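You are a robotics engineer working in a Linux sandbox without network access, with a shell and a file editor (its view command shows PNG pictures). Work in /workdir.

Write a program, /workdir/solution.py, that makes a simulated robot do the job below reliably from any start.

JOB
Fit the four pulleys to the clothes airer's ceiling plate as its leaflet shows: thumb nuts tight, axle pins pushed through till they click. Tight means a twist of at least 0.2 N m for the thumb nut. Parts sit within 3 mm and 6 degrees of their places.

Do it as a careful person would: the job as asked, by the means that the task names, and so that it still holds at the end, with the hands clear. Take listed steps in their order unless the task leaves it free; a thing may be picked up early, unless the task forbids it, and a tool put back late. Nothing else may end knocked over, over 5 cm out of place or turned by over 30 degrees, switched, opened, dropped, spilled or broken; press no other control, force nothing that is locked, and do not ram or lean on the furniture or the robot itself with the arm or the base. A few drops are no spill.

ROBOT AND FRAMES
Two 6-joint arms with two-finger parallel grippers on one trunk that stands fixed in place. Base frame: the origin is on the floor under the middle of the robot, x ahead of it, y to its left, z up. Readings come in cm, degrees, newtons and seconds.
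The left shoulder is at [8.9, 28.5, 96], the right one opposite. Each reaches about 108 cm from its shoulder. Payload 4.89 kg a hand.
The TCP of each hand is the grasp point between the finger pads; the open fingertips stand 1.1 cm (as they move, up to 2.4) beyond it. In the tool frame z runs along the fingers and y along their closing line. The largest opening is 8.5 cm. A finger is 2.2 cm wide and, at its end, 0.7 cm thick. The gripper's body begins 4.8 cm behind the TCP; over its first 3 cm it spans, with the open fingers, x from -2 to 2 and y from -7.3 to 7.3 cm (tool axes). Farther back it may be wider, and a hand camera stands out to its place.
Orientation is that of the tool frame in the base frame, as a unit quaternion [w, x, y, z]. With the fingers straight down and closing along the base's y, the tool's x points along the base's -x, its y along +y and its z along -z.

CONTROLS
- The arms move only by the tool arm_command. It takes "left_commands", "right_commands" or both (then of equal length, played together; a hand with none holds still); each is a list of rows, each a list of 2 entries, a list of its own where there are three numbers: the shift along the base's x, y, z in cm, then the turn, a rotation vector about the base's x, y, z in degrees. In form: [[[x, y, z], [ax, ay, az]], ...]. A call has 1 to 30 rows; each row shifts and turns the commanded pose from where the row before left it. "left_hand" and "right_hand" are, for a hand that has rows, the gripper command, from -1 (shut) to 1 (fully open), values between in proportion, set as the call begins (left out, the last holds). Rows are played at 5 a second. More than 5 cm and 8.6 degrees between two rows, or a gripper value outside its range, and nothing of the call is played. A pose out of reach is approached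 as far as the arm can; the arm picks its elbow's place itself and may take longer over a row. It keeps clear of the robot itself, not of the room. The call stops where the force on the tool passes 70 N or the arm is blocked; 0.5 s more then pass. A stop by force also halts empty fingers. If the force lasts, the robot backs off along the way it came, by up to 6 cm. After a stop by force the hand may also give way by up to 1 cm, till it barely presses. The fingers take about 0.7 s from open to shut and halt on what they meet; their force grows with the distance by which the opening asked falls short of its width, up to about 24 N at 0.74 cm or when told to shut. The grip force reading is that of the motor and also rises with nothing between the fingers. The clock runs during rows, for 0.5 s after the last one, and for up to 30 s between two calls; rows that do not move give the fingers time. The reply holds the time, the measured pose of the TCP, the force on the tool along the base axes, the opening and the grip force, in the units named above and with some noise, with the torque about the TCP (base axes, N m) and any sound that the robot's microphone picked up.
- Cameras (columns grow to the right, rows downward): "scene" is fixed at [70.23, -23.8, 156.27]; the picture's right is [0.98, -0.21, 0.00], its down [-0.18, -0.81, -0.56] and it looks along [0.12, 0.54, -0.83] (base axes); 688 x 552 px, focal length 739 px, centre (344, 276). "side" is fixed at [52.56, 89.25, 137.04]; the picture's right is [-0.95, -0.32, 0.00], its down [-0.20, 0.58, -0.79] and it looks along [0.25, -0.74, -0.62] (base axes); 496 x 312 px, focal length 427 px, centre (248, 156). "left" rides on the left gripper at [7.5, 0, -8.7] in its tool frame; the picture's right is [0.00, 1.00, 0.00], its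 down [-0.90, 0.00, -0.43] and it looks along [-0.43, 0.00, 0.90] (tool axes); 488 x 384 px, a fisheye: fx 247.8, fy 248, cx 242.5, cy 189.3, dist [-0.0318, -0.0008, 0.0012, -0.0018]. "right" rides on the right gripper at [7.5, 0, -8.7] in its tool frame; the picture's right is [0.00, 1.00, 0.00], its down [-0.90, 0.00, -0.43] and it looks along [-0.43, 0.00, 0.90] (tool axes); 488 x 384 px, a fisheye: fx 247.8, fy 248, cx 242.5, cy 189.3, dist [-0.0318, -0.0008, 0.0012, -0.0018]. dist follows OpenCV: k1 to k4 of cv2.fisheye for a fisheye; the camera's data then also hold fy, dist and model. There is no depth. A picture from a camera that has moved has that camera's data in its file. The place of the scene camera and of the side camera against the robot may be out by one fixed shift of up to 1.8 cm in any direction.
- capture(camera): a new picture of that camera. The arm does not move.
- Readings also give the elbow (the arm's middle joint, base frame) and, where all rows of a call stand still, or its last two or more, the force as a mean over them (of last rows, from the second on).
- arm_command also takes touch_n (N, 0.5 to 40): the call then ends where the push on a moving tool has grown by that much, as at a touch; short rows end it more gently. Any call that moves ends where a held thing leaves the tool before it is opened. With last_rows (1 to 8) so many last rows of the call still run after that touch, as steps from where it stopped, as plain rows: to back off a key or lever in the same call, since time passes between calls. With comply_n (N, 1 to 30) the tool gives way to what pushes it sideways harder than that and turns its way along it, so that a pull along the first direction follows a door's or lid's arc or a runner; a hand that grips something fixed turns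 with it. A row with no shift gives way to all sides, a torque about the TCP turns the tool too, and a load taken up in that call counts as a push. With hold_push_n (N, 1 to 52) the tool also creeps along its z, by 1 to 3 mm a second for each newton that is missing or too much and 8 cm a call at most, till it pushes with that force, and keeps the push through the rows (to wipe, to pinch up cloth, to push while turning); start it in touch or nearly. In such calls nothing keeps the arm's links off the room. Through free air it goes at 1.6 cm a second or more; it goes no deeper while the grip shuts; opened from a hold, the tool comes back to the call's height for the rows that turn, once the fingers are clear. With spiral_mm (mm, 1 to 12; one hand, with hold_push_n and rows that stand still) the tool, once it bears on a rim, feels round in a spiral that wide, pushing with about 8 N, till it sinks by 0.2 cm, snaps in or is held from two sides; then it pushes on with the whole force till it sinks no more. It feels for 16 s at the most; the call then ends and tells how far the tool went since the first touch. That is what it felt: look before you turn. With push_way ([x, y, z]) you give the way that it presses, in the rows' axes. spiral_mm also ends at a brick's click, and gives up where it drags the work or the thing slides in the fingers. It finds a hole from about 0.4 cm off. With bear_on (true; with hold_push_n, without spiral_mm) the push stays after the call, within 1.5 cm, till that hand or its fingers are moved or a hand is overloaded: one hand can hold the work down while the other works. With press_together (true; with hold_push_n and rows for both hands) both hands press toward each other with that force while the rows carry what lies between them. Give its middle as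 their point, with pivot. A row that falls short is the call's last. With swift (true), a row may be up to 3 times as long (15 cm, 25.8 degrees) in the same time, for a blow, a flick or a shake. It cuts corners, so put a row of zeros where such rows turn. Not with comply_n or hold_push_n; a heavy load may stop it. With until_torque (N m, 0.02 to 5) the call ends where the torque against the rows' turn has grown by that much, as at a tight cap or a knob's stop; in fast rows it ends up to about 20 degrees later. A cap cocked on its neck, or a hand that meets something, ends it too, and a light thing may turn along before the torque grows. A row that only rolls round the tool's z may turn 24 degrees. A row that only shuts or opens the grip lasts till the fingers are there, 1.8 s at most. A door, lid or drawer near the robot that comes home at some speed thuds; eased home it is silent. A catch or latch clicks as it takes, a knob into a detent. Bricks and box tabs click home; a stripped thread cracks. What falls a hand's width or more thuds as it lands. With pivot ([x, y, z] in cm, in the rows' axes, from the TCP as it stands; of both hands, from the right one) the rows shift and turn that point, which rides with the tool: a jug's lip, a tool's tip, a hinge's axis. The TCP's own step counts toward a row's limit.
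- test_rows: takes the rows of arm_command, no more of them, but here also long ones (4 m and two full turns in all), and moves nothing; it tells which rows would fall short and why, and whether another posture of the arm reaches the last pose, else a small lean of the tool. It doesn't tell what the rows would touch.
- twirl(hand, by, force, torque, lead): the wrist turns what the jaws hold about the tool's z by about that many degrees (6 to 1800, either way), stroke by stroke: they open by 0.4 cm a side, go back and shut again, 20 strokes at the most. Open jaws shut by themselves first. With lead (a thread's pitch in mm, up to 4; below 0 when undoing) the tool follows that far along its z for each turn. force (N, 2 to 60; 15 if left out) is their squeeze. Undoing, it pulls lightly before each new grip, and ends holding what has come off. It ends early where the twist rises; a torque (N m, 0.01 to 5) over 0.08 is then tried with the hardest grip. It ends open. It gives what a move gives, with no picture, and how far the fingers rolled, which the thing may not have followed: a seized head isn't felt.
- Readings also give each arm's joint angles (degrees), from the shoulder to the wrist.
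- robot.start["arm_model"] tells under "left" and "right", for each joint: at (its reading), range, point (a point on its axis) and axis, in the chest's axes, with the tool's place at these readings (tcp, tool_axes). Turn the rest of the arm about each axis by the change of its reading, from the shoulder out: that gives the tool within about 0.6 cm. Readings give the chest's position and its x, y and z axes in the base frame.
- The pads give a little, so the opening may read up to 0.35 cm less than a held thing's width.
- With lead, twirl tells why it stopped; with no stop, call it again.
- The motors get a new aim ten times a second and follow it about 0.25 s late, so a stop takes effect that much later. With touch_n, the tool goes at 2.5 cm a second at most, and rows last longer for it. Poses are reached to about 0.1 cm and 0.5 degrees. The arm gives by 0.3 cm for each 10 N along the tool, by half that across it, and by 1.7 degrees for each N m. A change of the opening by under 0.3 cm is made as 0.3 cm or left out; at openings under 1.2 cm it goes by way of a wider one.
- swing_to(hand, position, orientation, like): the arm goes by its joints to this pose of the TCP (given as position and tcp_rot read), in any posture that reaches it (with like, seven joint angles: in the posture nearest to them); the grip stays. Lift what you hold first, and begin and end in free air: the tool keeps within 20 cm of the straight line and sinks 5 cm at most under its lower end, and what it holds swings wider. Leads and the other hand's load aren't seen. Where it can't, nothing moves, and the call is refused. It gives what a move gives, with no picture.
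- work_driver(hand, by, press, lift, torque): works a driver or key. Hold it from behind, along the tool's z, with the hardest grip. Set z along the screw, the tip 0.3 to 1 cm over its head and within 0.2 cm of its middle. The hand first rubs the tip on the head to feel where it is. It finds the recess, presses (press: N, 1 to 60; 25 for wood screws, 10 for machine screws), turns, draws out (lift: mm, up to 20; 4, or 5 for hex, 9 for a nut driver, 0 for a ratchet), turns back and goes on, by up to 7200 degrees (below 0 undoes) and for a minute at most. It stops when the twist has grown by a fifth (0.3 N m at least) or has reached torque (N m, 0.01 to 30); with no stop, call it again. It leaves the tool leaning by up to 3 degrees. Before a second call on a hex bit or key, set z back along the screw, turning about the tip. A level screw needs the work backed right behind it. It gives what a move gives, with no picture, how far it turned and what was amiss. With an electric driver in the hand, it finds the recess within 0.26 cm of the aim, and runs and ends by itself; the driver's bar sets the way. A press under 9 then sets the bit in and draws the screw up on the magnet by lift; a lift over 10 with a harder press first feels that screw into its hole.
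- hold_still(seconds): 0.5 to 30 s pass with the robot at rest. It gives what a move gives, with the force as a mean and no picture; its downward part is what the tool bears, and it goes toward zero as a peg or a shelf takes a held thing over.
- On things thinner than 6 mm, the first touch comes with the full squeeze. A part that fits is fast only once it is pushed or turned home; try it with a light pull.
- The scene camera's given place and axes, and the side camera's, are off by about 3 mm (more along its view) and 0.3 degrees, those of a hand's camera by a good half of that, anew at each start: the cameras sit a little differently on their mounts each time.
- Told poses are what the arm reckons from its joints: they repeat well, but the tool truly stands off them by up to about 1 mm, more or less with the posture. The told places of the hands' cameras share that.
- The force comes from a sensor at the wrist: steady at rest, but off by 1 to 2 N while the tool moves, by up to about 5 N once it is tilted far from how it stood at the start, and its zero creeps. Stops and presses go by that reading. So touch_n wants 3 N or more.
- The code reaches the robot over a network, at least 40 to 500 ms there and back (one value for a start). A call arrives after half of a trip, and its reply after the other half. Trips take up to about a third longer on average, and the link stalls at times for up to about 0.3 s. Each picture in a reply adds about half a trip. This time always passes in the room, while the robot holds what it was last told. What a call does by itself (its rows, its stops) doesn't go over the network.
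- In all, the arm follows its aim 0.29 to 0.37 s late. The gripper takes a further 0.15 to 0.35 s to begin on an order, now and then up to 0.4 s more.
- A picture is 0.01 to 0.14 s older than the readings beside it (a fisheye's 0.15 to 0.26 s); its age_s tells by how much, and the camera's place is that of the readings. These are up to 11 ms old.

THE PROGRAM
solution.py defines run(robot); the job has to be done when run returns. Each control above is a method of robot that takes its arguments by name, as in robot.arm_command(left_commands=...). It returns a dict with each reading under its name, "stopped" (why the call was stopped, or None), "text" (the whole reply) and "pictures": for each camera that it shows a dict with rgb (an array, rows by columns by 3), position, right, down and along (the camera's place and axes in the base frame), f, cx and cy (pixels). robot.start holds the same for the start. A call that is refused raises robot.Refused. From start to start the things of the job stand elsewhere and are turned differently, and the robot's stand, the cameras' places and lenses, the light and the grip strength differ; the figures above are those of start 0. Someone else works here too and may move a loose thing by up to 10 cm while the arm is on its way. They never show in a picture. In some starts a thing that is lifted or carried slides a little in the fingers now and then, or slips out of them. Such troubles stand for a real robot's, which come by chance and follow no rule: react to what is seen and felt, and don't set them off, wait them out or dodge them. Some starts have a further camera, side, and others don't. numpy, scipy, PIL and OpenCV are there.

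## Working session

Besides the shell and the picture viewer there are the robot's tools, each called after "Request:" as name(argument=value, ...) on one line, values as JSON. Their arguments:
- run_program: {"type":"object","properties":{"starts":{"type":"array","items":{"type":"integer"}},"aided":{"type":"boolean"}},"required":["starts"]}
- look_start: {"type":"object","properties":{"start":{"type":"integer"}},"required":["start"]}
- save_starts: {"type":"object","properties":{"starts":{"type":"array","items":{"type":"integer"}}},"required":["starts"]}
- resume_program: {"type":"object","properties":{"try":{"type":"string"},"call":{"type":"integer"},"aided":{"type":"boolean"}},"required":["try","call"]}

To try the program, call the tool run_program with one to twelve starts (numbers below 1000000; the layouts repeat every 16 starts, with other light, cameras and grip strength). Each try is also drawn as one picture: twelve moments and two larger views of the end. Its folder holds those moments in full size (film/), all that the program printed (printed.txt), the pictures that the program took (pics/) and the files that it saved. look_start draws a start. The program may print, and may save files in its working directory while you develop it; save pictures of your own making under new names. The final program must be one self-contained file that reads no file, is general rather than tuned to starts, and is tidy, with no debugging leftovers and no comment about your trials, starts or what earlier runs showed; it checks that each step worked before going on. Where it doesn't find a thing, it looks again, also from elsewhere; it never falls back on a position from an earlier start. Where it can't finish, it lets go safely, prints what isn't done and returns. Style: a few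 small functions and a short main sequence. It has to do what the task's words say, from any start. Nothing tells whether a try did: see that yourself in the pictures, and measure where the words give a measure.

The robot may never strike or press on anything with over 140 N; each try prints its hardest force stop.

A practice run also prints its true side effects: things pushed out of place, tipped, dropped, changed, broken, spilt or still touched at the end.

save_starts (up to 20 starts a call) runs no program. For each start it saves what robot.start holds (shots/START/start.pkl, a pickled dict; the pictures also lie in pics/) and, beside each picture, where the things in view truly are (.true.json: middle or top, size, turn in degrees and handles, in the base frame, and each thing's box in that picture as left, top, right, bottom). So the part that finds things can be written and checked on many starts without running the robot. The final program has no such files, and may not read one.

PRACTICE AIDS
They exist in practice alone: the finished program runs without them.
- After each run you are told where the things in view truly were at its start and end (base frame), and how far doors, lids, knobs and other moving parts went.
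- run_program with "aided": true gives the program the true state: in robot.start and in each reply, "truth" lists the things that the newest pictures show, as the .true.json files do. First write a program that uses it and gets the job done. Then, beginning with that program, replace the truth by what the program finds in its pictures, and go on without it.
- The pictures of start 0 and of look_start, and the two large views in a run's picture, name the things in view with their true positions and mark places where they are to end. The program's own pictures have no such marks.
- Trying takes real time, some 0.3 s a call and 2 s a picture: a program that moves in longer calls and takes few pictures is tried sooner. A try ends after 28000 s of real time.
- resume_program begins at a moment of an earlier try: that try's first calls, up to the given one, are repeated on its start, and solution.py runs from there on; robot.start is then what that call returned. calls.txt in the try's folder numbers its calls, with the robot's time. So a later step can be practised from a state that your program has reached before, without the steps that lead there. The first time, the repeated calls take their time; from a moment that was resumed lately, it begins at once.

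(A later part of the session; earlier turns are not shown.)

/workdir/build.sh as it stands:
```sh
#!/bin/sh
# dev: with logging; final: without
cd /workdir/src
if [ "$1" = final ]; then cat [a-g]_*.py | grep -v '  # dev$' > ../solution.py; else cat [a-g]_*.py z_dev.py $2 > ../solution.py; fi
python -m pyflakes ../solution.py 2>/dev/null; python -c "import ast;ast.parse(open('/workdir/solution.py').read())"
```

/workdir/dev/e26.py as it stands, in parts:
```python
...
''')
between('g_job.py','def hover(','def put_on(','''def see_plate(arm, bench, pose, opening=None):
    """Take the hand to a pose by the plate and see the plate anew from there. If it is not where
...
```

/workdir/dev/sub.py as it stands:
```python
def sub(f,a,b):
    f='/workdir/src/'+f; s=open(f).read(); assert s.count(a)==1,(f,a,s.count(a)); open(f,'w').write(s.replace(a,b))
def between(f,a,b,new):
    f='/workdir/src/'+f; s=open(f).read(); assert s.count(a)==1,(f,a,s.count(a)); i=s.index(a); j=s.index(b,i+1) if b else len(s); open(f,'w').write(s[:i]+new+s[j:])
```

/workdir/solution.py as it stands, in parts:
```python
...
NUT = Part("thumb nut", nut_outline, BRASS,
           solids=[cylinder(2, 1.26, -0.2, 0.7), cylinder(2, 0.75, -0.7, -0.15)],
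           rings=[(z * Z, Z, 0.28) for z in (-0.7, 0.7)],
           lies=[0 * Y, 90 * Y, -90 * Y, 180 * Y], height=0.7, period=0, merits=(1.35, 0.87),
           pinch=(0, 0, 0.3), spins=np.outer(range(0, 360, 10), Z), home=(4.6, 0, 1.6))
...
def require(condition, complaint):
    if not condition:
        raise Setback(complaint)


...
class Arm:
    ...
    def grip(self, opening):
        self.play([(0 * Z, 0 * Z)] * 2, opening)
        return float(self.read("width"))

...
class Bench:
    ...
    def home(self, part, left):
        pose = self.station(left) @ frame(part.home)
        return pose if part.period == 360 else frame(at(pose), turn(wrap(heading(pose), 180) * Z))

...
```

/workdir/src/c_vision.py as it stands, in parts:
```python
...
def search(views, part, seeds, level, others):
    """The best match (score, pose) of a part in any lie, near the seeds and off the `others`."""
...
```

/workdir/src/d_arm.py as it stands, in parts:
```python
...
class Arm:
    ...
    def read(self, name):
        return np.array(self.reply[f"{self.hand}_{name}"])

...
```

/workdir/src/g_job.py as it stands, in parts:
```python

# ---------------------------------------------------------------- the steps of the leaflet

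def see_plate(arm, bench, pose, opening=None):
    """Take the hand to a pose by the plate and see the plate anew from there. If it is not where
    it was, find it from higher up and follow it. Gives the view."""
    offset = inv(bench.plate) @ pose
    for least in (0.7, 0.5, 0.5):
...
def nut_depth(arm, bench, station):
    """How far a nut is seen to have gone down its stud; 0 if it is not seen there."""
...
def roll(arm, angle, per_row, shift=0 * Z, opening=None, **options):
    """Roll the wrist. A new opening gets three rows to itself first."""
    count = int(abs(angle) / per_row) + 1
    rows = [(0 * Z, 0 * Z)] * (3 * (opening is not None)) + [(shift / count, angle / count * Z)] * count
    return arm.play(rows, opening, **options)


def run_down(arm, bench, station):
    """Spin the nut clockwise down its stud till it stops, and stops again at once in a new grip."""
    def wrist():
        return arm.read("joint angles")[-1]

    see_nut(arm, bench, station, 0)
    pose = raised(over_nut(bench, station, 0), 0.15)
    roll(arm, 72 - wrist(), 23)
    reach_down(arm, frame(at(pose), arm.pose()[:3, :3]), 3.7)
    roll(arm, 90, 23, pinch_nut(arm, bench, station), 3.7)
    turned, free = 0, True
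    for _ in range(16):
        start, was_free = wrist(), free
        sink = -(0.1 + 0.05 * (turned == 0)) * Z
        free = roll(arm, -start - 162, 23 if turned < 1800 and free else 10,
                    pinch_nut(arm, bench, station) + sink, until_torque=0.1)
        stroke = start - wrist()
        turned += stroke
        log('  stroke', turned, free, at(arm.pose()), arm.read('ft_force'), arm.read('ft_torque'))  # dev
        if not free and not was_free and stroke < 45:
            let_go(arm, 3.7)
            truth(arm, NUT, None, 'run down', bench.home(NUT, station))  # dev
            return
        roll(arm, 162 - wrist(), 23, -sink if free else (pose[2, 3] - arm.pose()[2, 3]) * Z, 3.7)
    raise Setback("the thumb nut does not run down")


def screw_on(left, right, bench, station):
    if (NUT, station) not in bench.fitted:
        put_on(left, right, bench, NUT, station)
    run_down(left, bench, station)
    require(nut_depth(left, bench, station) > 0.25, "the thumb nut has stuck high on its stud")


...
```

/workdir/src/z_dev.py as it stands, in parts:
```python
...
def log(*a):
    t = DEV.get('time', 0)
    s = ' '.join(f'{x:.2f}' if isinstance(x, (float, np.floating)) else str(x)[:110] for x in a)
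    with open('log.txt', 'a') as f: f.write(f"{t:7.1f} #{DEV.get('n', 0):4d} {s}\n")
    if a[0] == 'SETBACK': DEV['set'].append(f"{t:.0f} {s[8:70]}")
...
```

```bash
cd /workdir; grep -v "pinch\|stroke" runs/026_start437/log.txt | cut -c1-170; ls runs/026_start437/pics | tr '\n' ' '
```

```text
    0.0 # 284 STEP upset
    0.0 # 284 STEP screw thumb nut 4 on
  753.7 # 292 search thumb nut [104.64  -4.    72.74] 8 3 1.23 [105.26  -3.66  72.75] [0.02 0.01 1.  ]
  772.8 # 298 search thumb nut [105.26  -3.66  72.75] 2.50 3 1.25 [105.25  -3.65  72.75] [0.01 0.04 1.  ]
  822.5 # 302   spot thumb nut [105.2   -3.7   72.74] -0.00 1.88
  822.5 # 302 move right [105.2   -3.7   72.74] [0. 0. 1.] to [93.25  0.35 72.74] [0. 0. 1.] -132.09 [ 33.39 -30.16   0.  ]
  841.5 # 304 take thumb nut [104.53  -4.09  74.67] -150.00 [ 22.5  -38.97   0.  ] [0.04 0.03 0.02] [-1.3  0.6  0.4]
  843.2 # 305   width 2.61 2.52
  844.7 # 306 carry 0 0 0 0 0 0 0 0
  870.1 # 315   spot thumb nut [93.19  0.32 72.74] -9.15 1.82
  878.0 # 318 take thumb nut [93.31  0.25 74.84] -29.15 [ -7.31 -13.1    0.  ] [-0.    0.01  0.  ] [1.1 0.5 0.5]
  879.9 # 319   width 2.55 2.52
  881.5 # 320 carry 0 0 0 2 2 2 2 2 1
  884.5 # 322 plate [81.14 11.66 72.44] -178.01 0.89
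  884.5 # 322 held thumb nut [ 0.08  0.08 -0.  ] 0.67
  888.5 # 324   lower [ 0.02  0.02 -0.03] [0.2 0.2 0.9] True
  893.1 # 328 plate [81.04 11.64 72.44] -178.09 0.73
  893.1 # 328 placed thumb nut [0.09 0.02 0.  ] 0.89
  895.1 # 330 plate [81.08 11.63 72.44] -178.04 0.94
  996.0 # 362 plate [81.06 11.61 72.44] -178.36 0.89
  996.0 # 362   nut [0.3  0.83 0.27 0.83 0.03 0.23]
  996.0 # 362 STEP upset
  996.0 # 362 STEP check
  998.0 # 364 plate [82.11 18.23 72.44] -166.60 0.12
 1002.7 # 367 plate [81.07 11.63 72.44] -178.37 0.98
 1006.6 # 369 plate [81.08 11.64 72.44] -178.25 0.89
 1006.6 # 369 CHECK [81.08 11.64 72.44] -178.25
 1006.6 # 369 STEP upset
 1006.6 # 369 STEP check
 1008.9 # 371 plate [74.08  5.69 72.44] 157.53 0.08
 1013.6 # 374 plate [81.07 11.58 72.44] -178.29 0.89
 1016.6 # 376 plate [81.06 11.63 72.44] -178.28 0.92
 1016.6 # 376 CHECK [81.06 11.63 72.44] -178.28
 1016.6 # 376 STEP upset
 1016.6 # 376 STEP check
 1018.4 # 378 plate [80.97 15.23 72.44] -178.24 0.37
 1023.1 # 381 plate [81.07 11.63 72.44] -178.32 0.98
 1026.7 # 383 plate [81.06 11.61 72.44] -178.30 0.92
 1026.7 # 383 CHECK [81.06 11.61 72.44] -178.30
 1026.7 # 383 STEP upset
 1026.7 # 383 STEP check
 1028.4 # 385 plate [81.03 12.64 72.44] -178.32 0.54
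 1033.1 # 388 plate [81.11 11.63 72.44] -178.41 0.99
 1036.8 # 390 plate [81.06 11.62 72.44] -178.28 0.92
 1036.8 # 390 CHECK [81.06 11.62 72.44] -178.28
 1036.8 # 390 STEP upset
 1036.8 # 390 STEP check
 1038.7 # 392 plate [81.07 11.54 72.44] -178.35 0.85
 1038.7 # 392 CHECK [81.07 11.54 72.44] -178.35
 1038.7 # 392 STEP tighten
 1041.5 # 394 plate [81.   11.65 72.44] -178.40 0.93
 1049.9 # 397 hold [-0.02 -0.   -0.07] [0.4 0.2 0.7]
 1055.6 # 401   hold [-0.06 -0.04 -0.09] [-0.5  0.2 38.3]
 1058.9 # 403 plate [81.04 11.7  72.44] -178.33 0.98
 1082.7 # 410    STOPPED the twist at the wrist rose to the torque asked for 
 1082.7 # 410   twist 0.30 True -18.13 [ 0.2 -0.3 -0.2] the twist at the wrist rose to the torque asked for
 1086.2 # 412 STEP tighten
 1088.0 # 414 plate [81.08 11.65 72.44] -178.33 0.93
 1102.2 # 420   twist 0.30 False -29.74 [ 0.3 -0.3 -0.4] None
 1121.0 # 429   twist 0.28 False -29.99 [ 0.4  0.1 -0.1] None
 1141.5 # 438   twist 0.25 False -29.99 [ 0.6  0.  -0.1] None
 1166.3 # 446    STOPPED the twist at the wrist rose to the torque asked for 
 1166.3 # 446   twist 0.23 True -1.14 [ 0.1 -0.2 -0.1] the twist at the wrist rose to the torque asked for
 1169.2 # 448 STEP upset
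 1169.2 # 448 STEP tighten
 1170.9 # 450 plate [81.58 11.59 72.44] -178.86 0.28
 1175.6 # 453 plate [81.07 11.62 72.44] -178.32 0.97
 1179.1 # 455 plate [81.08 11.56 72.44] -178.32 0.82
 1192.4 # 460   twist 0.30 False -29.66 [0.1 0.  0.1] None
 1215.6 # 467    STOPPED the twist at the wrist rose to the torque asked for 
 1215.6 # 467   twist 0.28 True -5.96 [ 0.4 -0.2 -0.4] the twist at the wrist rose to the torque asked for
 1218.5 # 469 STEP tighten
 1220.0 # 471 plate [81.07 11.66 72.44] -178.28 0.89
 1243.7 # 478    STOPPED the twist at the wrist rose to the torque asked for 
 1243.7 # 478   twist 0.30 True -9.75 [ 0.3  0.1 -0.3] the twist at the wrist rose to the torque asked for
334_left.json 334_left.png 336_left.json 336_left.png 338_left.json 338_left.png 340_left.json 340_left.png 342_left.json 342_left.png 344_left.json 344_left.png 350_right.json 350_right.png 364_left.json 364_left.png 371_left.json 371_left.png 377_left.json 377_left.png 379_left.json 379_left.png 413_left.json 413_left.png 415_left.json 415_left.png 418_left.json 418_left.png 420_left.json 420_left.png 422_left.json 422_left.png 425_left.json 425_left.png 427_left.json 427_left.png 430_left.json 430_left.png 433_left.json 433_left.png 435_left.json 435_left.png 437_left.json 437_left.png 440_left.json 440_left.png 442_left.json 442_left.png 444_left.json 444_left.png 446_left.json 446_left.png 455_left.json 455_left.png 467_left.json 467_left.png 504_left.json 504_left.png 507_left.json 507_left.png 509_left.json 509_left.png 526_left.json 526_left.png 
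```

```bash
cd /workdir; python dev/sum.py 025; cat > dev/nd.py <<'E'
import sys,glob,re,numpy as np
np.set_printoptions(suppress=True,linewidth=220,precision=2)
pre=[];post=[]
for d in sorted(glob.glob(f'/workdir/runs/02[235]_*')):
    L=open(d+'/log.txt').read().split('\n'); step=''; k=0
    for l in L:
        if 'STEP' in l: step=l.split('STEP')[1].strip(); k=0
        m=re.search(r'   nut \[(.*?)\]',l)
        if m:
            v=np.array(m[1].split(),float).reshape(-1,2); b=v[v[:,1].argmax()]
            if 'screw' in step: (post if k else pre).append((b[0],b[1],int(step.split()[3]),int(d[-3:])))
            k+=1
pre,post=np.array(pre),np.array(post)
for n in (1,2,3,4):
    print(n,'pre',np.sort(pre[pre[:,2]==n,0])); print(n,'post',np.sort(post[post[:,2]==n,0]))
E
python dev/nd.py
```

```text
412 plate min 0.79 placed [np.float64(0.58), np.float64(0.97), np.float64(0.82)] held [np.float64(0.96), np.float64(0.71), np.float64(0.7), np.float64(0.5)] grip 43.7 w [3.16, 3.13, 3.16, 3.13] snaps 4 [] pin [13, 21, 14, 13] lower [1, 1, 1, 1, 3, 1, 1, 1, 1, 1, 1, 1]
     .30T-29 .30T-31 .30T-17 .30T-22
413 plate min 0.76 placed [np.float64(0.88), np.float64(0.77), np.float64(1.0)] held [np.float64(0.91), np.float64(0.57), np.float64(0.82), np.float64(0.56)] grip 44.1 w [3.17, 3.17, 3.17, 3.17] snaps 4 [] pin [13, 13, 14, 13] lower [1, 1, 8, 3, 1, 1, 3, 1, 1, 1, 1, 1]
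     .30T-24 .30T-19 .30T-19 .30T-14
414 plate min 0.79 placed [np.float64(0.92), np.float64(0.9), np.float64(0.95)] held [np.float64(0.91), np.float64(0.65), np.float64(0.85), np.float64(0.5)] grip 36.9 w [3.16, 3.16, 3.16, 3.16] snaps 4 [] pin [14, 17, 14, 15] lower [1, 1, 1, 1, 3, 3, 6, 1, 1, 1, 1, 1]
     .30T-29 .30T-20 .30F-30 .28T-5 .30T-18
415 plate min 0.79 placed [np.float64(0.87), np.float64(0.9), np.float64(0.82)] held [np.float64(0.91), np.float64(0.67), np.float64(0.73), np.float64(0.58)] grip 22.9 w [3.17, 3.17, 3.17, 3.17] snaps 4 [] pin [13, 14, 13, 12] lower [1, 1, 1, 1, 3, 4, 3, 3, 3, 1, 1, 1]
     .30F-34 .28T-7 .30F-49 .28F-30 .25F-32 .23T-3 .30F-30 .28F-36 .25T-7 .30F-43 .28F-35 .25T-23
416 plate min 0.78 placed [np.float64(0.8), np.float64(0.96), np.float64(0.82)] held [np.float64(0.91), np.float64(0.71), np.float64(0.85), np.float64(0.5)] grip 27.2 w [3.17, 3.59, 3.17, 3.17] snaps 4 [] pin [15, 15, 13, 14] lower [1, 9, 1, 1, 1, 1, 3, 4, 1, 1, 1, 1]
     .30T-10 .30F-30 .28F-30 .25T-5 .30F-30 .28F-30 .25T-3 .30F-30 .28F-30 .25F-30 .23T-3
418 plate min 0.79 placed [np.float64(0.77), np.float64(0.89), np.float64(0.91)] held [np.float64(0.91), np.float64(0.64), np.float64(0.81), np.float64(0.56)] grip 32.8 w [3.15, 3.15, 3.15, 3.15] snaps 4 [] pin [14, 15, 14, 14] lower [3, 1, 1, 8, 1, 4, 1, 5, 9, 1, 1, 1]
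     .30F-35 .28T-6 .30F-30 .28T-6 .30T-17 .30F-35 .28T-5
419 plate min 0.72 placed [np.float64(0.59), np.float64(0.87), np.float64(0.71)] held [np.float64(0.86), np.float64(0.62), np.float64(0.67), np.float64(0.5)] grip 24.7 w [3.17, 3.17, 3.17, 3.17] snaps 4 [] pin [14, 14, 16, 13] lower [1, 1, 1, 1, 4, 3, 1, 3, 1, 1, 4, 1]
     .30F-30 .28F-36 .25T-16 .30F-30 .28F-40 .25F-31 .23T-19 .30F-30 .28T-11 .30F-40 .28F-30 .25T-21
420 plate min 0.70 placed [np.float64(0.55), np.float64(0.9), np.float64(0.86)] held [np.float64(0.96), np.float64(0.57), np.float64(0.7), np.float64(0.47)] grip 39.8 w [3.17, 3.17, 3.12, 3.12] snaps 4 [] pin [14, 15, 14, 13] lower [1, 1, 1, 1, 1, 1, 3, 3, 1, 1, 16, 1]
     .30T-28 .30T-27 .30T-14 .30T-15
421 plate min 0.72 placed [np.float64(0.55), np.float64(0.89), np.float64(0.86)] held [np.float64(0.4), np.float64(0.57), np.float64(0.65), np.float64(0.56)] grip 40.9 w [3.16, 3.16, 3.16, 3.6] snaps 4 [] pin [13, 13, 15, 13] lower [6, 1, 1, 1, 1, 1, 1, 1, 1, 1, 1, 1]
     .30T-16 .30T-29 .30T-30 .30T-19
425 plate min 0.71 placed [np.float64(0.81), np.float64(0.93), np.float64(0.91)] held [np.float64(0.89), np.float64(0.62), np.float64(0.71), np.float64(0.62)] grip 40.4 w [3.16, 3.16, 3.16, 3.16] snaps 4 [] pin [15, 15, 14, 12] lower [7, 1, 1, 11, 1, 4, 1, 3, 1, 1, 1, 1]
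     .30T-11 .30T-30 .30T-14 .30T-14
426 plate min 0.79 placed [np.float64(0.73), np.float64(0.94), np.float64(0.91)] held [np.float64(0.91), np.float64(0.67), np.float64(0.68), np.float64(0.47)] grip 32.6 w [3.16, 3.16, 3.16, 3.16] snaps 4 [] pin [14, 23, 15, 14] lower [1, 1, 1, 7, 3, 1, 1, 1, 1, 1, 1, 1]
     .30T-19 .30T-15 .30F-30 .28T-4 .30T-19
437 plate min 0.57 placed [np.float64(0.58), np.float64(0.86)] held [np.float64(0.43), np.float64(0.68)] grip  w [] snaps 0 [] pin [] lower [1, 1, 1, 1, 1, 1, 1]
     
1 pre [-0.1  -0.09 -0.03 -0.02 -0.01  0.   -0.    0.01  0.02  0.02  0.03  0.04  0.04  0.04  0.04  0.04  0.08  0.09  0.09  0.1   0.11  0.11  0.11  0.12  0.12  0.13  0.13  0.13  0.14  0.15  0.15]
1 post [0.4  0.4  0.42 0.48 0.5  0.51 0.52 0.52 0.54 0.55 0.56 0.56 0.56 0.57 0.57 0.58 0.59 0.6  0.61 0.61 0.62 0.63 0.64 0.64 0.64 0.64 0.67 0.7  0.72 0.74 0.77]
2 pre [-0.09 -0.08 -0.01 -0.01  0.02  0.04  0.05  0.06  0.06  0.07  0.07  0.07  0.08  0.1   0.1   0.1   0.12  0.13  0.14  0.16  0.16  0.16  0.16  0.19]
2 post [0.43 0.45 0.48 0.52 0.54 0.54 0.56 0.57 0.58 0.59 0.6  0.6  0.61 0.62 0.65 0.66 0.67 0.68 0.69 0.7  0.7  0.73 0.79 0.8 ]
3 pre [-0.13 -0.09 -0.02 -0.01 -0.01 -0.    0.01  0.02  0.02  0.03  0.04  0.07  0.08  0.08  0.08  0.09  0.1   0.13  0.13  0.15  0.16  0.16  0.16  0.19]
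3 post [0.42 0.46 0.53 0.55 0.55 0.57 0.58 0.58 0.6  0.6  0.6  0.63 0.64 0.64 0.64 0.65 0.66 0.66 0.67 0.71 0.71 0.72 0.76 0.82]
4 pre [-0.17  0.    0.03  0.03  0.04  0.04  0.06  0.07  0.08  0.08  0.08  0.09  0.11  0.11  0.11  0.11  0.12  0.13  0.13  0.16  0.17  0.2   0.22]
4 post [0.44 0.51 0.51 0.52 0.52 0.53 0.54 0.55 0.59 0.59 0.6  0.61 0.63 0.66 0.68 0.68 0.69 0.71 0.71 0.72 0.74 0.76 0.82]
```

```bash
cd /workdir; grep -h "stroke" runs/02[35]_*/log.txt | awk '$6=="False"||$5=="False"{print int($4/50)*50}' | sort -n | uniq -c | tr '\n' ';'; grep -h "stroke" runs/025_start425/log.txt | head -3; cd dev; cat > e29.py <<'E'
from sub import *
sub('g_job.py','''    """Spin the nut clockwise down its stud till it stops, and stops again at once in a new grip."""
''','''    """Spin the nut clockwise down its stud till it stops, and stops again at once in a new grip.
    Tells how far it was turned."""
''')
sub('g_job.py','''bench.home(NUT, station))  # dev
            return
        roll(''','''bench.home(NUT, station))  # dev
            return turned
        roll(''')
sub('g_job.py','''    run_down(left, bench, station)
    require(nut_depth(left, bench, station) > 0.25, "the thumb nut has stuck high on its stud")
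''','''    least = 0.1 if run_down(left, bench, station) > THREAD else 0.25
    require(nut_depth(left, bench, station) > least, "the thumb nut has stuck high on its stud")
''')
sub('g_job.py','turned < 1800 and free','turned < THREAD and free')
sub('g_job.py','''steps of the leaflet

''','''steps of the leaflet

THREAD = 1800   # a nut takes somewhat more than this turn to go down its stud


''')
E
python e29.py; cd ..; ./build.sh; grep -n "THREAD" solution.py
```

```text
    191 0;  221.8 # 137   stroke 324.70 True [75.73 34.64 75.25] [-0.2  0.   2.6] [-0.04 -0.05  0.06]
  232.8 # 140   stroke 649.30 True [75.71 34.63 75.19] [-0.9 -2.6  0.2] [-0.09 -0.03  0.05]
  242.9 # 143   stroke 973.80 True [75.7  34.51 75.24] [-0.7  0.   2.8] [-0.02 -0.03  0.03]
1144:THREAD = 1800   # a nut takes somewhat more than this turn to go down its stud
1250:        free = roll(arm, -start - 162, 23 if turned < THREAD and free else 10,
1266:    least = 0.1 if run_down(left, bench, station) > THREAD else 0.25
```

Request:
run_program(starts=[438,439,440,441,442,443,444,445,446,447,450,453])

```text
start 438: the program ran to its end; ended at 1231 s after 648 calls; force stops 0; side effects: none; picture: runs/027_start438/film.png
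truly, at the start (base frame, cm): ceiling plate middle [81.4, 28.4, 72.9], turned -94.0 degrees; pulley yoke middle [93.4, 43.3, 73.7], turned -77.0 degrees; pulley wheel middle [70.1, 52.1, 74.4], turned -92.0 degrees; pulley yoke middle [92.1, 31.1, 73.7], turned -94.0 degrees; pulley wheel middle [75.1, 51.9, 74.4], turned -92.0 degrees; pulley yoke middle [93.0, 23.9, 73.7], turned -90.0 degrees; pulley wheel middle [80.1, 51.7, 74.4], turned -92.0 degrees; pulley yoke middle [92.1, 14.8, 73.7], turned -96.0 degrees; pulley wheel middle [85.1, 51.5, 74.4], turned -92.0 degrees; thumb nut middle [85.0, 6.6, 72.7], turned 27.0 degrees; axle pin middle [68.0, 24.1, 73.5], turned -97.0 degrees; thumb nut middle [66.8, 38.5, 72.7], turned 84.0 degrees; axle pin middle [67.3, 19.2, 73.5], turned -97.0 degrees; thumb nut middle [77.9, 8.4, 72.7], turned 28.0 degrees; axle pin middle [66.7, 14.2, 73.5], turned -97.0 degrees; thumb nut middle [64.0, 2.5, 72.7], turned -80.0 degrees
truly, at the end (base frame, cm): ceiling plate middle [81.4, 28.5, 72.9], turned -94.0 degrees; pulley yoke middle [82.5, 39.3, 74.1], turned -94.0 degrees; pulley wheel middle [78.3, 17.9, 74.9], turned -94.0 degrees; pulley yoke middle [81.8, 32.1, 74.1], turned -94.0 degrees; pulley wheel middle [78.8, 25.0, 74.9], turned -94.0 degrees; pulley yoke middle [81.3, 24.8, 74.1], turned -94.0 degrees; pulley wheel middle [79.9, 39.5, 74.9], turned -94.0 degrees; pulley yoke middle [80.8, 17.7, 74.1], turned -94.0 degrees; pulley wheel middle [79.3, 32.3, 74.9], turned -94.0 degrees; thumb nut middle [83.5, 24.7, 73.4], turned 29.0 degrees; axle pin middle [79.5, 39.5, 75.0], turned -94.0 degrees; thumb nut middle [84.5, 39.1, 73.4], turned 69.0 degrees; axle pin middle [78.9, 32.3, 75.0], turned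 -94.0 degrees; thumb nut middle [84.0, 31.9, 73.4], turned 30.0 degrees; axle pin middle [78.4, 25.0, 75.0], turned -94.0 degrees; thumb nut middle [82.9, 17.5, 73.4], turned -67.0 degrees
While trying to set yoke 3: the fingers missed the yoke.
END 1230.8

start 439: the program ran to its end; ended at 1395 s after 642 calls; force stops 0; side effects: none; picture: runs/027_start439/film.png
truly, at the start (base frame, cm): ceiling plate middle [79.5, 29.3, 72.9], turned -84.0 degrees; pulley yoke middle [88.0, 49.7, 73.7], turned -63.0 degrees; pulley wheel middle [65.1, 49.9, 74.4], turned -91.0 degrees; pulley yoke middle [92.2, 41.6, 73.7], turned -101.0 degrees; pulley wheel middle [70.1, 49.8, 74.4], turned -91.0 degrees; pulley yoke middle [92.6, 34.2, 73.7], turned -113.0 degrees; pulley wheel middle [75.1, 49.7, 74.4], turned -91.0 degrees; pulley yoke middle [91.6, 24.3, 73.7], turned -76.0 degrees; pulley wheel middle [80.1, 49.7, 74.4], turned -91.0 degrees; thumb nut middle [69.6, 17.1, 72.7], turned 144.0 degrees; axle pin middle [68.1, 42.6, 73.5], turned -89.0 degrees; thumb nut middle [78.6, 10.4, 72.7], turned -97.0 degrees; axle pin middle [68.2, 37.6, 73.5], turned -89.0 degrees; thumb nut middle [91.2, 12.6, 72.7], turned -157.0 degrees; axle pin middle [68.3, 32.6, 73.5], turned -89.0 degrees; thumb nut middle [89.8, 18.4, 72.7], turned -12.0 degrees
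truly, at the end (base frame, cm): ceiling plate middle [79.6, 29.6, 72.9], turned -84.0 degrees; pulley yoke middle [78.7, 40.3, 74.1], turned -84.0 degrees; pulley wheel middle [78.4, 18.6, 74.9], turned -84.0 degrees; pulley yoke middle [80.9, 18.9, 74.1], turned -84.0 degrees; pulley wheel middle [77.6, 25.8, 74.9], turned -85.0 degrees; pulley yoke middle [79.5, 33.2, 74.1], turned -84.0 degrees; pulley wheel middle [76.2, 40.1, 74.9], turned -84.0 degrees; pulley yoke middle [80.2, 26.1, 74.1], turned -85.0 degrees; pulley wheel middle [77.0, 33.0, 74.9], turned -84.0 degrees; thumb nut middle [81.6, 33.4, 73.4], turned 150.0 degrees; axle pin middle [78.0, 18.6, 75.0], turned -84.0 degrees; thumb nut middle [82.3, 26.2, 73.4], turned -84.0 degrees; axle pin middle [75.8, 40.0, 75.0], turned -85.0 degrees; thumb nut middle [83.0, 19.1, 73.4], turned -144.0 degrees; axle pin middle [76.6, 32.9, 75.0], turned -84.0 degrees; thumb nut middle [80.8, 40.5, 73.4], turned -9.0 degrees
END 1395.1

start 440: the program ran to its end; ended at 1207 s after 596 calls; force stops 0; side effects: none; picture: runs/027_start440/film.png
truly, at the start (base frame, cm): ceiling plate middle [76.5, 19.3, 72.9], turned -89.0 degrees; pulley yoke middle [87.2, 29.8, 73.7], turned -55.0 degrees; pulley wheel middle [68.8, 41.0, 74.4], turned -89.0 degrees; pulley yoke middle [87.0, 19.5, 73.7], turned -73.0 degrees; pulley wheel middle [73.8, 41.1, 74.4], turned -89.0 degrees; pulley yoke middle [89.2, 12.8, 73.7], turned -81.0 degrees; pulley wheel middle [78.8, 41.2, 74.4], turned -89.0 degrees; pulley yoke middle [86.3, 6.0, 73.7], turned -86.0 degrees; pulley wheel middle [83.8, 41.3, 74.4], turned -89.0 degrees; thumb nut middle [56.8, 23.9, 72.7], turned -86.0 degrees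; axle pin middle [60.5, 18.1, 73.5], turned -89.0 degrees; thumb nut middle [68.4, -0.3, 72.7], turned 168.0 degrees; axle pin middle [60.6, 13.1, 73.5], turned -89.0 degrees; thumb nut middle [63.9, 23.9, 72.7], turned 136.0 degrees; axle pin middle [60.6, 8.1, 73.5], turned -89.0 degrees; thumb nut middle [74.8, -2.0, 72.7], turned -152.0 degrees
truly, at the end (base frame, cm): ceiling plate middle [76.7, 19.4, 72.9], turned -89.0 degrees; pulley yoke middle [76.8, 30.2, 74.1], turned -89.0 degrees; pulley wheel middle [74.4, 15.7, 74.9], turned -89.0 degrees; pulley yoke middle [76.9, 22.9, 74.1], turned -89.0 degrees; pulley wheel middle [74.2, 30.1, 74.9], turned -89.0 degrees; pulley yoke middle [77.0, 15.7, 74.1], turned -89.0 degrees; pulley wheel middle [74.3, 22.9, 74.9], turned -89.0 degrees; pulley yoke middle [77.0, 8.5, 74.1], turned -89.0 degrees; pulley wheel middle [74.4, 8.5, 74.9], turned -89.0 degrees; thumb nut middle [79.0, 23.0, 73.4], turned -78.0 degrees; axle pin middle [73.8, 30.1, 75.0], turned -89.0 degrees; thumb nut middle [79.1, 8.6, 73.4], turned -173.0 degrees; axle pin middle [73.9, 22.9, 75.0], turned -89.0 degrees; thumb nut middle [78.9, 30.2, 73.4], turned 133.0 degrees; axle pin middle [74.0, 15.7, 75.0], turned -89.0 degrees; thumb nut middle [79.0, 15.8, 73.4], turned -135.0 degrees
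END 1207.2

start 441: the program ran to its end; ended at 1496 s after 657 calls; force stops 0; side effects: none; picture: runs/027_start441/film.png
truly, at the start (base frame, cm): ceiling plate middle [75.4, 23.6, 72.9], turned -79.0 degrees; pulley yoke middle [92.1, 35.5, 73.7], turned -81.0 degrees; pulley wheel middle [68.7, 45.4, 74.4], turned -90.0 degrees; pulley yoke middle [91.5, 27.4, 73.7], turned -118.0 degrees; pulley wheel middle [73.7, 45.4, 74.4], turned -90.0 degrees; pulley yoke middle [88.9, 18.3, 73.7], turned -99.0 degrees; pulley wheel middle [78.7, 45.4, 74.4], turned -90.0 degrees; pulley yoke middle [88.0, 11.7, 73.7], turned -90.0 degrees; pulley wheel middle [83.7, 45.5, 74.4], turned -90.0 degrees; thumb nut middle [68.9, -0.1, 72.7], turned -10.0 degrees; axle pin middle [61.7, 34.2, 73.5], turned -89.0 degrees; thumb nut middle [60.7, 14.0, 72.7], turned 17.0 degrees; axle pin middle [61.8, 29.2, 73.5], turned -89.0 degrees; thumb nut middle [85.9, 4.1, 72.7], turned 170.0 degrees; axle pin middle [61.9, 24.2, 73.5], turned -89.0 degrees; thumb nut middle [64.0, 4.3, 72.7], turned -178.0 degrees
truly, at the end (base frame, cm): ceiling plate middle [75.6, 23.6, 72.9], turned -80.0 degrees; pulley yoke middle [73.9, 34.2, 74.1], turned -80.0 degrees; pulley wheel middle [72.6, 26.6, 74.9], turned -80.0 degrees; pulley yoke middle [77.7, 13.0, 74.1], turned -80.0 degrees; pulley wheel middle [71.4, 33.7, 74.9], turned -80.0 degrees; pulley yoke middle [75.1, 27.1, 74.1], turned -80.0 degrees; pulley wheel middle [73.9, 19.7, 74.9], turned -80.0 degrees; pulley yoke middle [76.4, 20.1, 74.1], turned -80.0 degrees; pulley wheel middle [75.2, 12.5, 74.9], turned -80.0 degrees; thumb nut middle [79.8, 13.4, 73.4], turned 17.0 degrees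; axle pin middle [71.0, 33.7, 75.0], turned -80.0 degrees; thumb nut middle [75.9, 34.6, 73.4], turned 35.0 degrees; axle pin middle [74.9, 12.5, 75.0], turned -80.0 degrees; thumb nut middle [77.2, 27.5, 73.4], turned -172.0 degrees; axle pin middle [72.2, 26.6, 75.0], turned -80.0 degrees; thumb nut middle [78.5, 20.4, 73.4], turned -150.0 degrees
While trying to set yoke 1: the fingers missed the yoke.
END 1496.2

start 442: the program ran to its end; ended at 1161 s after 619 calls; force stops 0; side effects: none; picture: runs/027_start442/film.png
truly, at the start (base frame, cm): ceiling plate middle [71.7, 17.9, 72.9], turned -91.0 degrees; pulley yoke middle [86.4, 28.4, 73.7], turned -70.0 degrees; pulley wheel middle [59.5, 38.6, 74.4], turned -86.0 degrees; pulley yoke middle [85.7, 20.4, 73.7], turned -120.0 degrees; pulley wheel middle [64.5, 39.0, 74.4], turned -86.0 degrees; pulley yoke middle [83.9, 12.5, 73.7], turned -82.0 degrees; pulley wheel middle [69.5, 39.3, 74.4], turned -86.0 degrees; pulley yoke middle [81.8, 6.1, 73.7], turned -86.0 degrees; pulley wheel middle [74.5, 39.7, 74.4], turned -86.0 degrees; thumb nut middle [57.9, 0.3, 72.7], turned -171.0 degrees; axle pin middle [59.8, 24.3, 73.5], turned -78.0 degrees; thumb nut middle [62.7, -0.1, 72.7], turned -6.0 degrees; axle pin middle [60.8, 19.4, 73.5], turned -78.0 degrees; thumb nut middle [62.9, -5.4, 72.7], turned 113.0 degrees; axle pin middle [61.9, 14.5, 73.5], turned -78.0 degrees; thumb nut middle [83.9, -3.1, 72.7], turned -90.0 degrees
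truly, at the end (base frame, cm): ceiling plate middle [71.7, 18.1, 72.9], turned -90.0 degrees; pulley yoke middle [71.9, 28.9, 74.1], turned -91.0 degrees; pulley wheel middle [69.3, 7.3, 74.9], turned -90.0 degrees; pulley yoke middle [71.9, 21.7, 74.1], turned -91.0 degrees; pulley wheel middle [69.3, 21.8, 74.9], turned -91.0 degrees; pulley yoke middle [71.9, 14.5, 74.1], turned -91.0 degrees; pulley wheel middle [69.4, 29.0, 74.9], turned -91.0 degrees; pulley yoke middle [71.8, 7.3, 74.1], turned -90.0 degrees; pulley wheel middle [69.3, 14.5, 74.9], turned -91.0 degrees; thumb nut middle [74.0, 21.7, 73.4], turned -155.0 degrees; axle pin middle [69.0, 29.0, 75.0], turned -91.0 degrees; thumb nut middle [74.0, 28.9, 73.4], turned 10.0 degrees; axle pin middle [68.9, 21.8, 75.0], turned -91.0 degrees; thumb nut middle [73.9, 7.3, 73.4], turned 133.0 degrees; axle pin middle [68.9, 14.5, 75.0], turned -91.0 degrees; thumb nut middle [73.9, 14.5, 73.4], turned -72.0 degrees
END 1160.9

start 443: the program ran to its end; ended at 1250 s after 659 calls; force stops 0; side effects: none; picture: runs/027_start443/film.png
truly, at the start (base frame, cm): ceiling plate middle [77.2, 27.1, 72.9], turned -88.0 degrees; pulley yoke middle [88.5, 42.9, 73.7], turned -70.0 degrees; pulley wheel middle [62.6, 51.5, 74.4], turned -100.0 degrees; pulley yoke middle [87.5, 31.5, 73.7], turned -90.0 degrees; pulley wheel middle [67.5, 50.7, 74.4], turned -100.0 degrees; pulley yoke middle [87.9, 24.2, 73.7], turned -84.0 degrees; pulley wheel middle [72.4, 49.8, 74.4], turned -100.0 degrees; pulley yoke middle [87.4, 11.2, 73.7], turned -89.0 degrees; pulley wheel middle [77.4, 49.0, 74.4], turned -100.0 degrees; thumb nut middle [69.0, 5.7, 72.7], turned 100.0 degrees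; axle pin middle [65.3, 32.5, 73.5], turned -94.0 degrees; thumb nut middle [64.1, 11.5, 72.7], turned 5.0 degrees; axle pin middle [64.9, 27.6, 73.5], turned -94.0 degrees; thumb nut middle [60.5, 6.3, 72.7], turned -22.0 degrees; axle pin middle [64.5, 22.6, 73.5], turned -94.0 degrees; thumb nut middle [88.7, 5.1, 72.7], turned 81.0 degrees
truly, at the end (base frame, cm): ceiling plate middle [77.5, 27.3, 72.9], turned -88.0 degrees; pulley yoke middle [78.0, 16.5, 74.1], turned -88.0 degrees; pulley wheel middle [75.4, 16.4, 74.9], turned -88.0 degrees; pulley yoke middle [77.4, 38.0, 74.1], turned -88.0 degrees; pulley wheel middle [75.3, 23.5, 74.9], turned -88.0 degrees; pulley yoke middle [77.5, 30.8, 74.1], turned -88.0 degrees; pulley wheel middle [75.0, 30.8, 74.9], turned -88.0 degrees; pulley yoke middle [77.8, 23.6, 74.1], turned -88.0 degrees; pulley wheel middle [74.8, 37.9, 74.9], turned -88.0 degrees; thumb nut middle [79.9, 23.8, 73.4], turned 113.0 degrees; axle pin middle [74.4, 37.9, 75.0], turned -88.0 degrees; thumb nut middle [79.4, 38.1, 73.4], turned 17.0 degrees; axle pin middle [74.6, 30.7, 75.0], turned -88.0 degrees; thumb nut middle [80.1, 16.6, 73.4], turned -3.0 degrees; axle pin middle [74.9, 23.5, 75.0], turned -88.0 degrees; thumb nut middle [79.7, 30.9, 73.4], turned 87.0 degrees
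While trying to set yoke 4: the fingers missed the yoke.
END 1249.9

start 444: the program ran to its end; ended at 1303 s after 611 calls; force stops 0; side effects: none; picture: runs/027_start444/film.png
truly, at the start (base frame, cm): ceiling plate middle [75.1, 21.3, 72.9], turned -87.0 degrees; pulley yoke middle [91.0, 34.7, 73.7], turned -84.0 degrees; pulley wheel middle [65.9, 42.8, 74.4], turned -79.0 degrees; pulley yoke middle [90.8, 27.2, 73.7], turned -70.0 degrees; pulley wheel middle [70.8, 43.7, 74.4], turned -79.0 degrees; pulley yoke middle [88.7, 19.3, 73.7], turned -77.0 degrees; pulley wheel middle [75.8, 44.7, 74.4], turned -79.0 degrees; pulley yoke middle [91.5, 9.5, 73.7], turned -92.0 degrees; pulley wheel middle [80.7, 45.6, 74.4], turned -79.0 degrees; thumb nut middle [61.6, 12.5, 72.7], turned 170.0 degrees; axle pin middle [63.0, 35.2, 73.5], turned -89.0 degrees; thumb nut middle [85.7, 1.0, 72.7], turned 47.0 degrees; axle pin middle [63.1, 30.2, 73.5], turned -89.0 degrees; thumb nut middle [63.7, 7.1, 72.7], turned 166.0 degrees; axle pin middle [63.1, 25.2, 73.5], turned -89.0 degrees; thumb nut middle [74.9, -2.6, 72.7], turned 180.0 degrees
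truly, at the end (base frame, cm): ceiling plate middle [75.6, 21.3, 72.9], turned -88.0 degrees; pulley yoke middle [75.4, 32.1, 74.1], turned -88.0 degrees; pulley wheel middle [73.1, 24.8, 74.9], turned -88.0 degrees; pulley yoke middle [75.9, 17.6, 74.1], turned -88.0 degrees; pulley wheel middle [72.9, 32.0, 74.9], turned -88.0 degrees; pulley yoke middle [75.6, 24.9, 74.1], turned -88.0 degrees; pulley wheel middle [73.3, 17.5, 74.9], turned -88.0 degrees; pulley yoke middle [76.1, 10.5, 74.1], turned -88.0 degrees; pulley wheel middle [73.6, 10.4, 74.9], turned -88.0 degrees; thumb nut middle [77.5, 32.1, 73.4], turned -177.0 degrees; axle pin middle [73.2, 10.4, 75.0], turned -87.0 degrees; thumb nut middle [78.0, 17.7, 73.4], turned 56.0 degrees; axle pin middle [72.5, 32.0, 75.0], turned -88.0 degrees; thumb nut middle [77.8, 24.9, 73.4], turned -177.0 degrees; axle pin middle [72.7, 24.8, 75.0], turned -88.0 degrees; thumb nut middle [78.3, 10.5, 73.4], turned -168.0 degrees
END 1302.9

start 445: the program ran to its end; ended at 1418 s after 661 calls; force stops 0; side effects: none; picture: runs/027_start445/film.png
truly, at the start (base frame, cm): ceiling plate middle [81.3, 17.5, 72.9], turned -90.0 degrees; pulley yoke middle [92.4, 28.6, 73.7], turned -95.0 degrees; pulley wheel middle [67.0, 39.6, 74.4], turned -85.0 degrees; pulley yoke middle [93.9, 21.5, 73.7], turned -105.0 degrees; pulley wheel middle [71.9, 40.1, 74.4], turned -85.0 degrees; pulley yoke middle [94.8, 14.7, 73.7], turned -76.0 degrees; pulley wheel middle [76.9, 40.5, 74.4], turned -85.0 degrees; pulley yoke middle [91.8, 5.2, 73.7], turned -95.0 degrees; pulley wheel middle [81.9, 41.0, 74.4], turned -85.0 degrees; thumb nut middle [73.2, 4.1, 72.7], turned 89.0 degrees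; axle pin middle [67.9, 26.9, 73.5], turned -94.0 degrees; thumb nut middle [68.4, -1.3, 72.7], turned 91.0 degrees; axle pin middle [67.5, 22.0, 73.5], turned -94.0 degrees; thumb nut middle [73.6, 13.3, 72.7], turned -32.0 degrees; axle pin middle [67.2, 17.0, 73.5], turned -94.0 degrees; thumb nut middle [81.7, -6.6, 72.7], turned -60.0 degrees
truly, at the end (base frame, cm): ceiling plate middle [81.3, 17.7, 72.9], turned -89.0 degrees; pulley yoke middle [81.4, 28.5, 74.1], turned -89.0 degrees; pulley wheel middle [79.1, 6.8, 74.9], turned -89.0 degrees; pulley yoke middle [81.4, 21.3, 74.1], turned -89.0 degrees; pulley wheel middle [79.0, 14.1, 74.9], turned -90.0 degrees; pulley yoke middle [81.5, 14.1, 74.1], turned -90.0 degrees; pulley wheel middle [78.8, 28.5, 74.9], turned -89.0 degrees; pulley yoke middle [81.6, 6.8, 74.1], turned -89.0 degrees; pulley wheel middle [78.9, 21.3, 74.9], turned -89.0 degrees; thumb nut middle [83.6, 21.3, 73.4], turned 103.0 degrees; axle pin middle [78.4, 28.5, 75.0], turned -89.0 degrees; thumb nut middle [83.7, 6.9, 73.4], turned 105.0 degrees; axle pin middle [78.5, 21.3, 75.0], turned -89.0 degrees; thumb nut middle [83.5, 28.5, 73.4], turned -22.0 degrees; axle pin middle [78.7, 6.8, 75.0], turned -89.0 degrees; thumb nut middle [83.7, 14.1, 73.4], turned -45.0 degrees
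END 1418.2

start 446: the program ran to its end; ended at 1221 s after 629 calls; force stops 0; side effects: none; picture: runs/027_start446/film.png
truly, at the start (base frame, cm): ceiling plate middle [78.0, 23.2, 72.9], turned -90.0 degrees; pulley yoke middle [88.0, 33.3, 73.7], turned -90.0 degrees; pulley wheel middle [67.7, 46.4, 74.4], turned -96.0 degrees; pulley yoke middle [87.8, 26.9, 73.7], turned -89.0 degrees; pulley wheel middle [72.7, 45.8, 74.4], turned -96.0 degrees; pulley yoke middle [88.0, 18.9, 73.7], turned -90.0 degrees; pulley wheel middle [77.6, 45.2, 74.4], turned -96.0 degrees; pulley yoke middle [78.0, 4.0, 73.7], turned -91.0 degrees; pulley wheel middle [82.6, 44.7, 74.4], turned -96.0 degrees; thumb nut middle [68.4, 11.1, 72.7], turned 123.0 degrees; axle pin middle [59.4, 28.5, 73.5], turned -85.0 degrees; thumb nut middle [62.5, 1.0, 72.7], turned 174.0 degrees; axle pin middle [59.8, 23.5, 73.5], turned -85.0 degrees; thumb nut middle [88.6, 5.0, 72.7], turned -94.0 degrees; axle pin middle [60.2, 18.5, 73.5], turned -85.0 degrees; thumb nut middle [67.3, 27.5, 72.7], turned 9.0 degrees
truly, at the end (base frame, cm): ceiling plate middle [78.0, 23.0, 72.9], turned -90.0 degrees; pulley yoke middle [78.2, 33.9, 74.1], turned -90.0 degrees; pulley wheel middle [75.7, 12.3, 74.9], turned -90.0 degrees; pulley yoke middle [78.3, 12.3, 74.1], turned -90.0 degrees; pulley wheel middle [75.7, 19.4, 74.9], turned -90.0 degrees; pulley yoke middle [78.2, 26.6, 74.1], turned -90.0 degrees; pulley wheel middle [75.7, 33.9, 74.9], turned -90.0 degrees; pulley yoke middle [78.3, 19.4, 74.1], turned -90.0 degrees; pulley wheel middle [75.7, 26.6, 74.9], turned -90.0 degrees; thumb nut middle [80.3, 26.6, 73.4], turned 70.0 degrees;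 axle pin middle [75.3, 33.9, 75.0], turned -90.0 degrees; thumb nut middle [80.4, 12.2, 73.4], turned -168.0 degrees; axle pin middle [75.3, 26.6, 75.0], turned -90.0 degrees; thumb nut middle [80.3, 19.4, 73.4], turned -88.0 degrees; axle pin middle [75.3, 19.4, 75.0], turned -90.0 degrees; thumb nut middle [80.3, 33.8, 73.4], turned 6.0 degrees
While trying to set yoke 2: the fingers missed the yoke.
END 1220.5

start 447: the program ran to its end; ended at 1411 s after 627 calls; force stops 0; side effects: none; picture: runs/027_start447/film.png
truly, at the start (base frame, cm): ceiling plate middle [74.9, 21.7, 72.9], turned -91.0 degrees; pulley yoke middle [90.5, 37.8, 73.7], turned -103.0 degrees; pulley wheel middle [66.5, 46.9, 74.4], turned -98.0 degrees; pulley yoke middle [90.6, 25.5, 73.7], turned -77.0 degrees; pulley wheel middle [71.5, 46.3, 74.4], turned -98.0 degrees; pulley yoke middle [85.3, 18.7, 73.7], turned -103.0 degrees; pulley wheel middle [76.4, 45.6, 74.4], turned -98.0 degrees; pulley yoke middle [92.7, 10.3, 73.7], turned -87.0 degrees; pulley wheel middle [81.4, 44.9, 74.4], turned -98.0 degrees; thumb nut middle [64.7, 4.6, 72.7], turned 155.0 degrees; axle pin middle [66.3, 36.4, 73.5], turned -95.0 degrees; thumb nut middle [89.7, 5.7, 72.7], turned -4.0 degrees; axle pin middle [65.8, 31.4, 73.5], turned -95.0 degrees; thumb nut middle [74.9, -1.1, 72.7], turned 27.0 degrees; axle pin middle [65.4, 26.4, 73.5], turned -95.0 degrees; thumb nut middle [61.5, 12.3, 72.7], turned 137.0 degrees
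truly, at the end (base frame, cm): ceiling plate middle [75.2, 21.7, 72.9], turned -92.0 degrees; pulley yoke middle [75.7, 32.5, 74.1], turned -92.0 degrees; pulley wheel middle [72.4, 11.0, 74.9], turned -92.0 degrees; pulley yoke middle [75.5, 25.4, 74.1], turned -92.0 degrees; pulley wheel middle [73.1, 32.6, 74.9], turned -92.0 degrees; pulley yoke middle [75.3, 18.1, 74.1], turned -92.0 degrees; pulley wheel middle [73.0, 25.4, 74.9], turned -92.0 degrees; pulley yoke middle [75.0, 10.9, 74.1], turned -92.0 degrees; pulley wheel middle [72.7, 18.2, 74.9], turned -92.0 degrees; thumb nut middle [77.4, 18.1, 73.4], turned 170.0 degrees; axle pin middle [72.0, 11.0, 75.0], turned -92.0 degrees; thumb nut middle [77.6, 25.3, 73.4], turned 5.0 degrees; axle pin middle [72.7, 32.6, 75.0], turned -92.0 degrees; thumb nut middle [77.1, 10.9, 73.4], turned 40.0 degrees; axle pin middle [72.6, 25.4, 75.0], turned -92.0 degrees; thumb nut middle [77.8, 32.4, 73.4], turned 138.0 degrees
While trying to set yoke 2: the fingers missed the yoke.
END 1410.8

start 450: the program ran to its end; ended at 1138 s after 621 calls; force stops 0; side effects: none; picture: runs/027_start450/film.png
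truly, at the start (base frame, cm): ceiling plate middle [82.5, 18.5, 72.9], turned -89.0 degrees; pulley yoke middle [95.8, 26.5, 73.7], turned -99.0 degrees; pulley wheel middle [70.7, 38.9, 74.4], turned -83.0 degrees; pulley yoke middle [93.9, 19.7, 73.7], turned -77.0 degrees; pulley wheel middle [75.7, 39.6, 74.4], turned -83.0 degrees; pulley yoke middle [94.9, 12.6, 73.7], turned -86.0 degrees; pulley wheel middle [80.7, 40.2, 74.4], turned -83.0 degrees; pulley yoke middle [97.4, 4.6, 73.7], turned -81.0 degrees; pulley wheel middle [85.6, 40.9, 74.4], turned -83.0 degrees; thumb nut middle [72.3, -0.2, 72.7], turned 32.0 degrees; axle pin middle [68.1, 25.0, 73.5], turned -90.0 degrees; thumb nut middle [62.0, 13.3, 72.7], turned -133.0 degrees; axle pin middle [68.1, 20.0, 73.5], turned -90.0 degrees; thumb nut middle [96.4, -2.3, 72.7], turned 19.0 degrees; axle pin middle [68.1, 15.0, 73.5], turned -90.0 degrees; thumb nut middle [74.4, 16.8, 72.7], turned -71.0 degrees
truly, at the end (base frame, cm): ceiling plate middle [82.9, 18.8, 72.9], turned -89.0 degrees; pulley yoke middle [83.0, 29.6, 74.1], turned -89.0 degrees; pulley wheel middle [80.5, 15.2, 74.9], turned -89.0 degrees; pulley yoke middle [83.1, 22.4, 74.1], turned -89.0 degrees; pulley wheel middle [80.5, 22.4, 74.9], turned -89.0 degrees; pulley yoke middle [83.1, 15.3, 74.1], turned -89.0 degrees; pulley wheel middle [80.5, 29.6, 74.9], turned -89.0 degrees; pulley yoke middle [83.2, 8.1, 74.1], turned -89.0 degrees; pulley wheel middle [80.7, 8.0, 74.9], turned -89.0 degrees; thumb nut middle [85.2, 15.3, 73.4], turned 50.0 degrees; axle pin middle [80.1, 29.6, 75.0], turned -89.0 degrees; thumb nut middle [85.2, 22.5, 73.4], turned -125.0 degrees; axle pin middle [80.1, 22.4, 75.0],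 turned -89.0 degrees; thumb nut middle [85.3, 8.1, 73.4], turned 21.0 degrees; axle pin middle [80.1, 15.2, 75.0], turned -89.0 degrees; thumb nut middle [85.1, 29.7, 73.4], turned -59.0 degrees
END 1138.2

start 453: the program ran to its end; ended at 1413 s after 660 calls; force stops 0; side effects: none; picture: runs/027_start453/film.png
truly, at the start (base frame, cm): ceiling plate middle [81.1, 11.6, 72.9], turned 92.0 degrees; pulley yoke middle [96.4, 28.0, 73.7], turned -108.0 degrees; pulley wheel middle [72.7, 40.9, 74.4], turned -95.0 degrees; pulley yoke middle [82.1, 32.5, 73.7], turned -100.0 degrees; pulley wheel middle [77.6, 40.4, 74.4], turned -95.0 degrees; pulley yoke middle [93.5, 12.8, 73.7], turned -104.0 degrees; pulley wheel middle [82.6, 40.0, 74.4], turned -95.0 degrees; pulley yoke middle [92.7, 7.2, 73.7], turned -87.0 degrees; pulley wheel middle [87.6, 39.5, 74.4], turned -95.0 degrees; thumb nut middle [67.7, -2.0, 72.7], turned -20.0 degrees; axle pin middle [69.5, 31.9, 73.5], turned -93.0 degrees; thumb nut middle [68.4, 8.8, 72.7], turned -176.0 degrees; axle pin middle [69.2, 26.9, 73.5], turned -93.0 degrees; thumb nut middle [104.6, -3.9, 72.7], turned -136.0 degrees; axle pin middle [68.9, 21.9, 73.5], turned -93.0 degrees; thumb nut middle [98.5, -2.6, 72.7], turned 134.0 degrees
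truly, at the end (base frame, cm): ceiling plate middle [80.4, 11.6, 72.9], turned 93.0 degrees; pulley yoke middle [80.9, 0.8, 74.1], turned 93.0 degrees; pulley wheel middle [83.3, 1.0, 74.9], turned -87.0 degrees; pulley yoke middle [79.6, 22.3, 74.1], turned 93.0 degrees; pulley wheel middle [83.0, 8.1, 74.9], turned -86.0 degrees; pulley yoke middle [80.0, 15.1, 74.1], turned 93.0 degrees; pulley wheel middle [82.1, 22.5, 74.9], turned -87.0 degrees; pulley yoke middle [80.5, 8.0, 74.1], turned 94.0 degrees; pulley wheel middle [82.6, 15.3, 74.9], turned -87.0 degrees; thumb nut middle [77.9, 15.0, 73.4], turned 5.0 degrees; axle pin middle [83.9, 1.0, 75.0], turned 93.0 degrees; thumb nut middle [77.5, 22.2, 73.4], turned -161.0 degrees; axle pin middle [83.4, 8.2, 75.0], turned 94.0 degrees; thumb nut middle [78.8, 0.6, 73.4], turned -121.0 degrees; axle pin middle [83.0, 15.3, 75.0], turned 93.0 degrees; thumb nut middle [78.3, 7.8, 73.4], turned 147.0 degrees
END 1413.0
```

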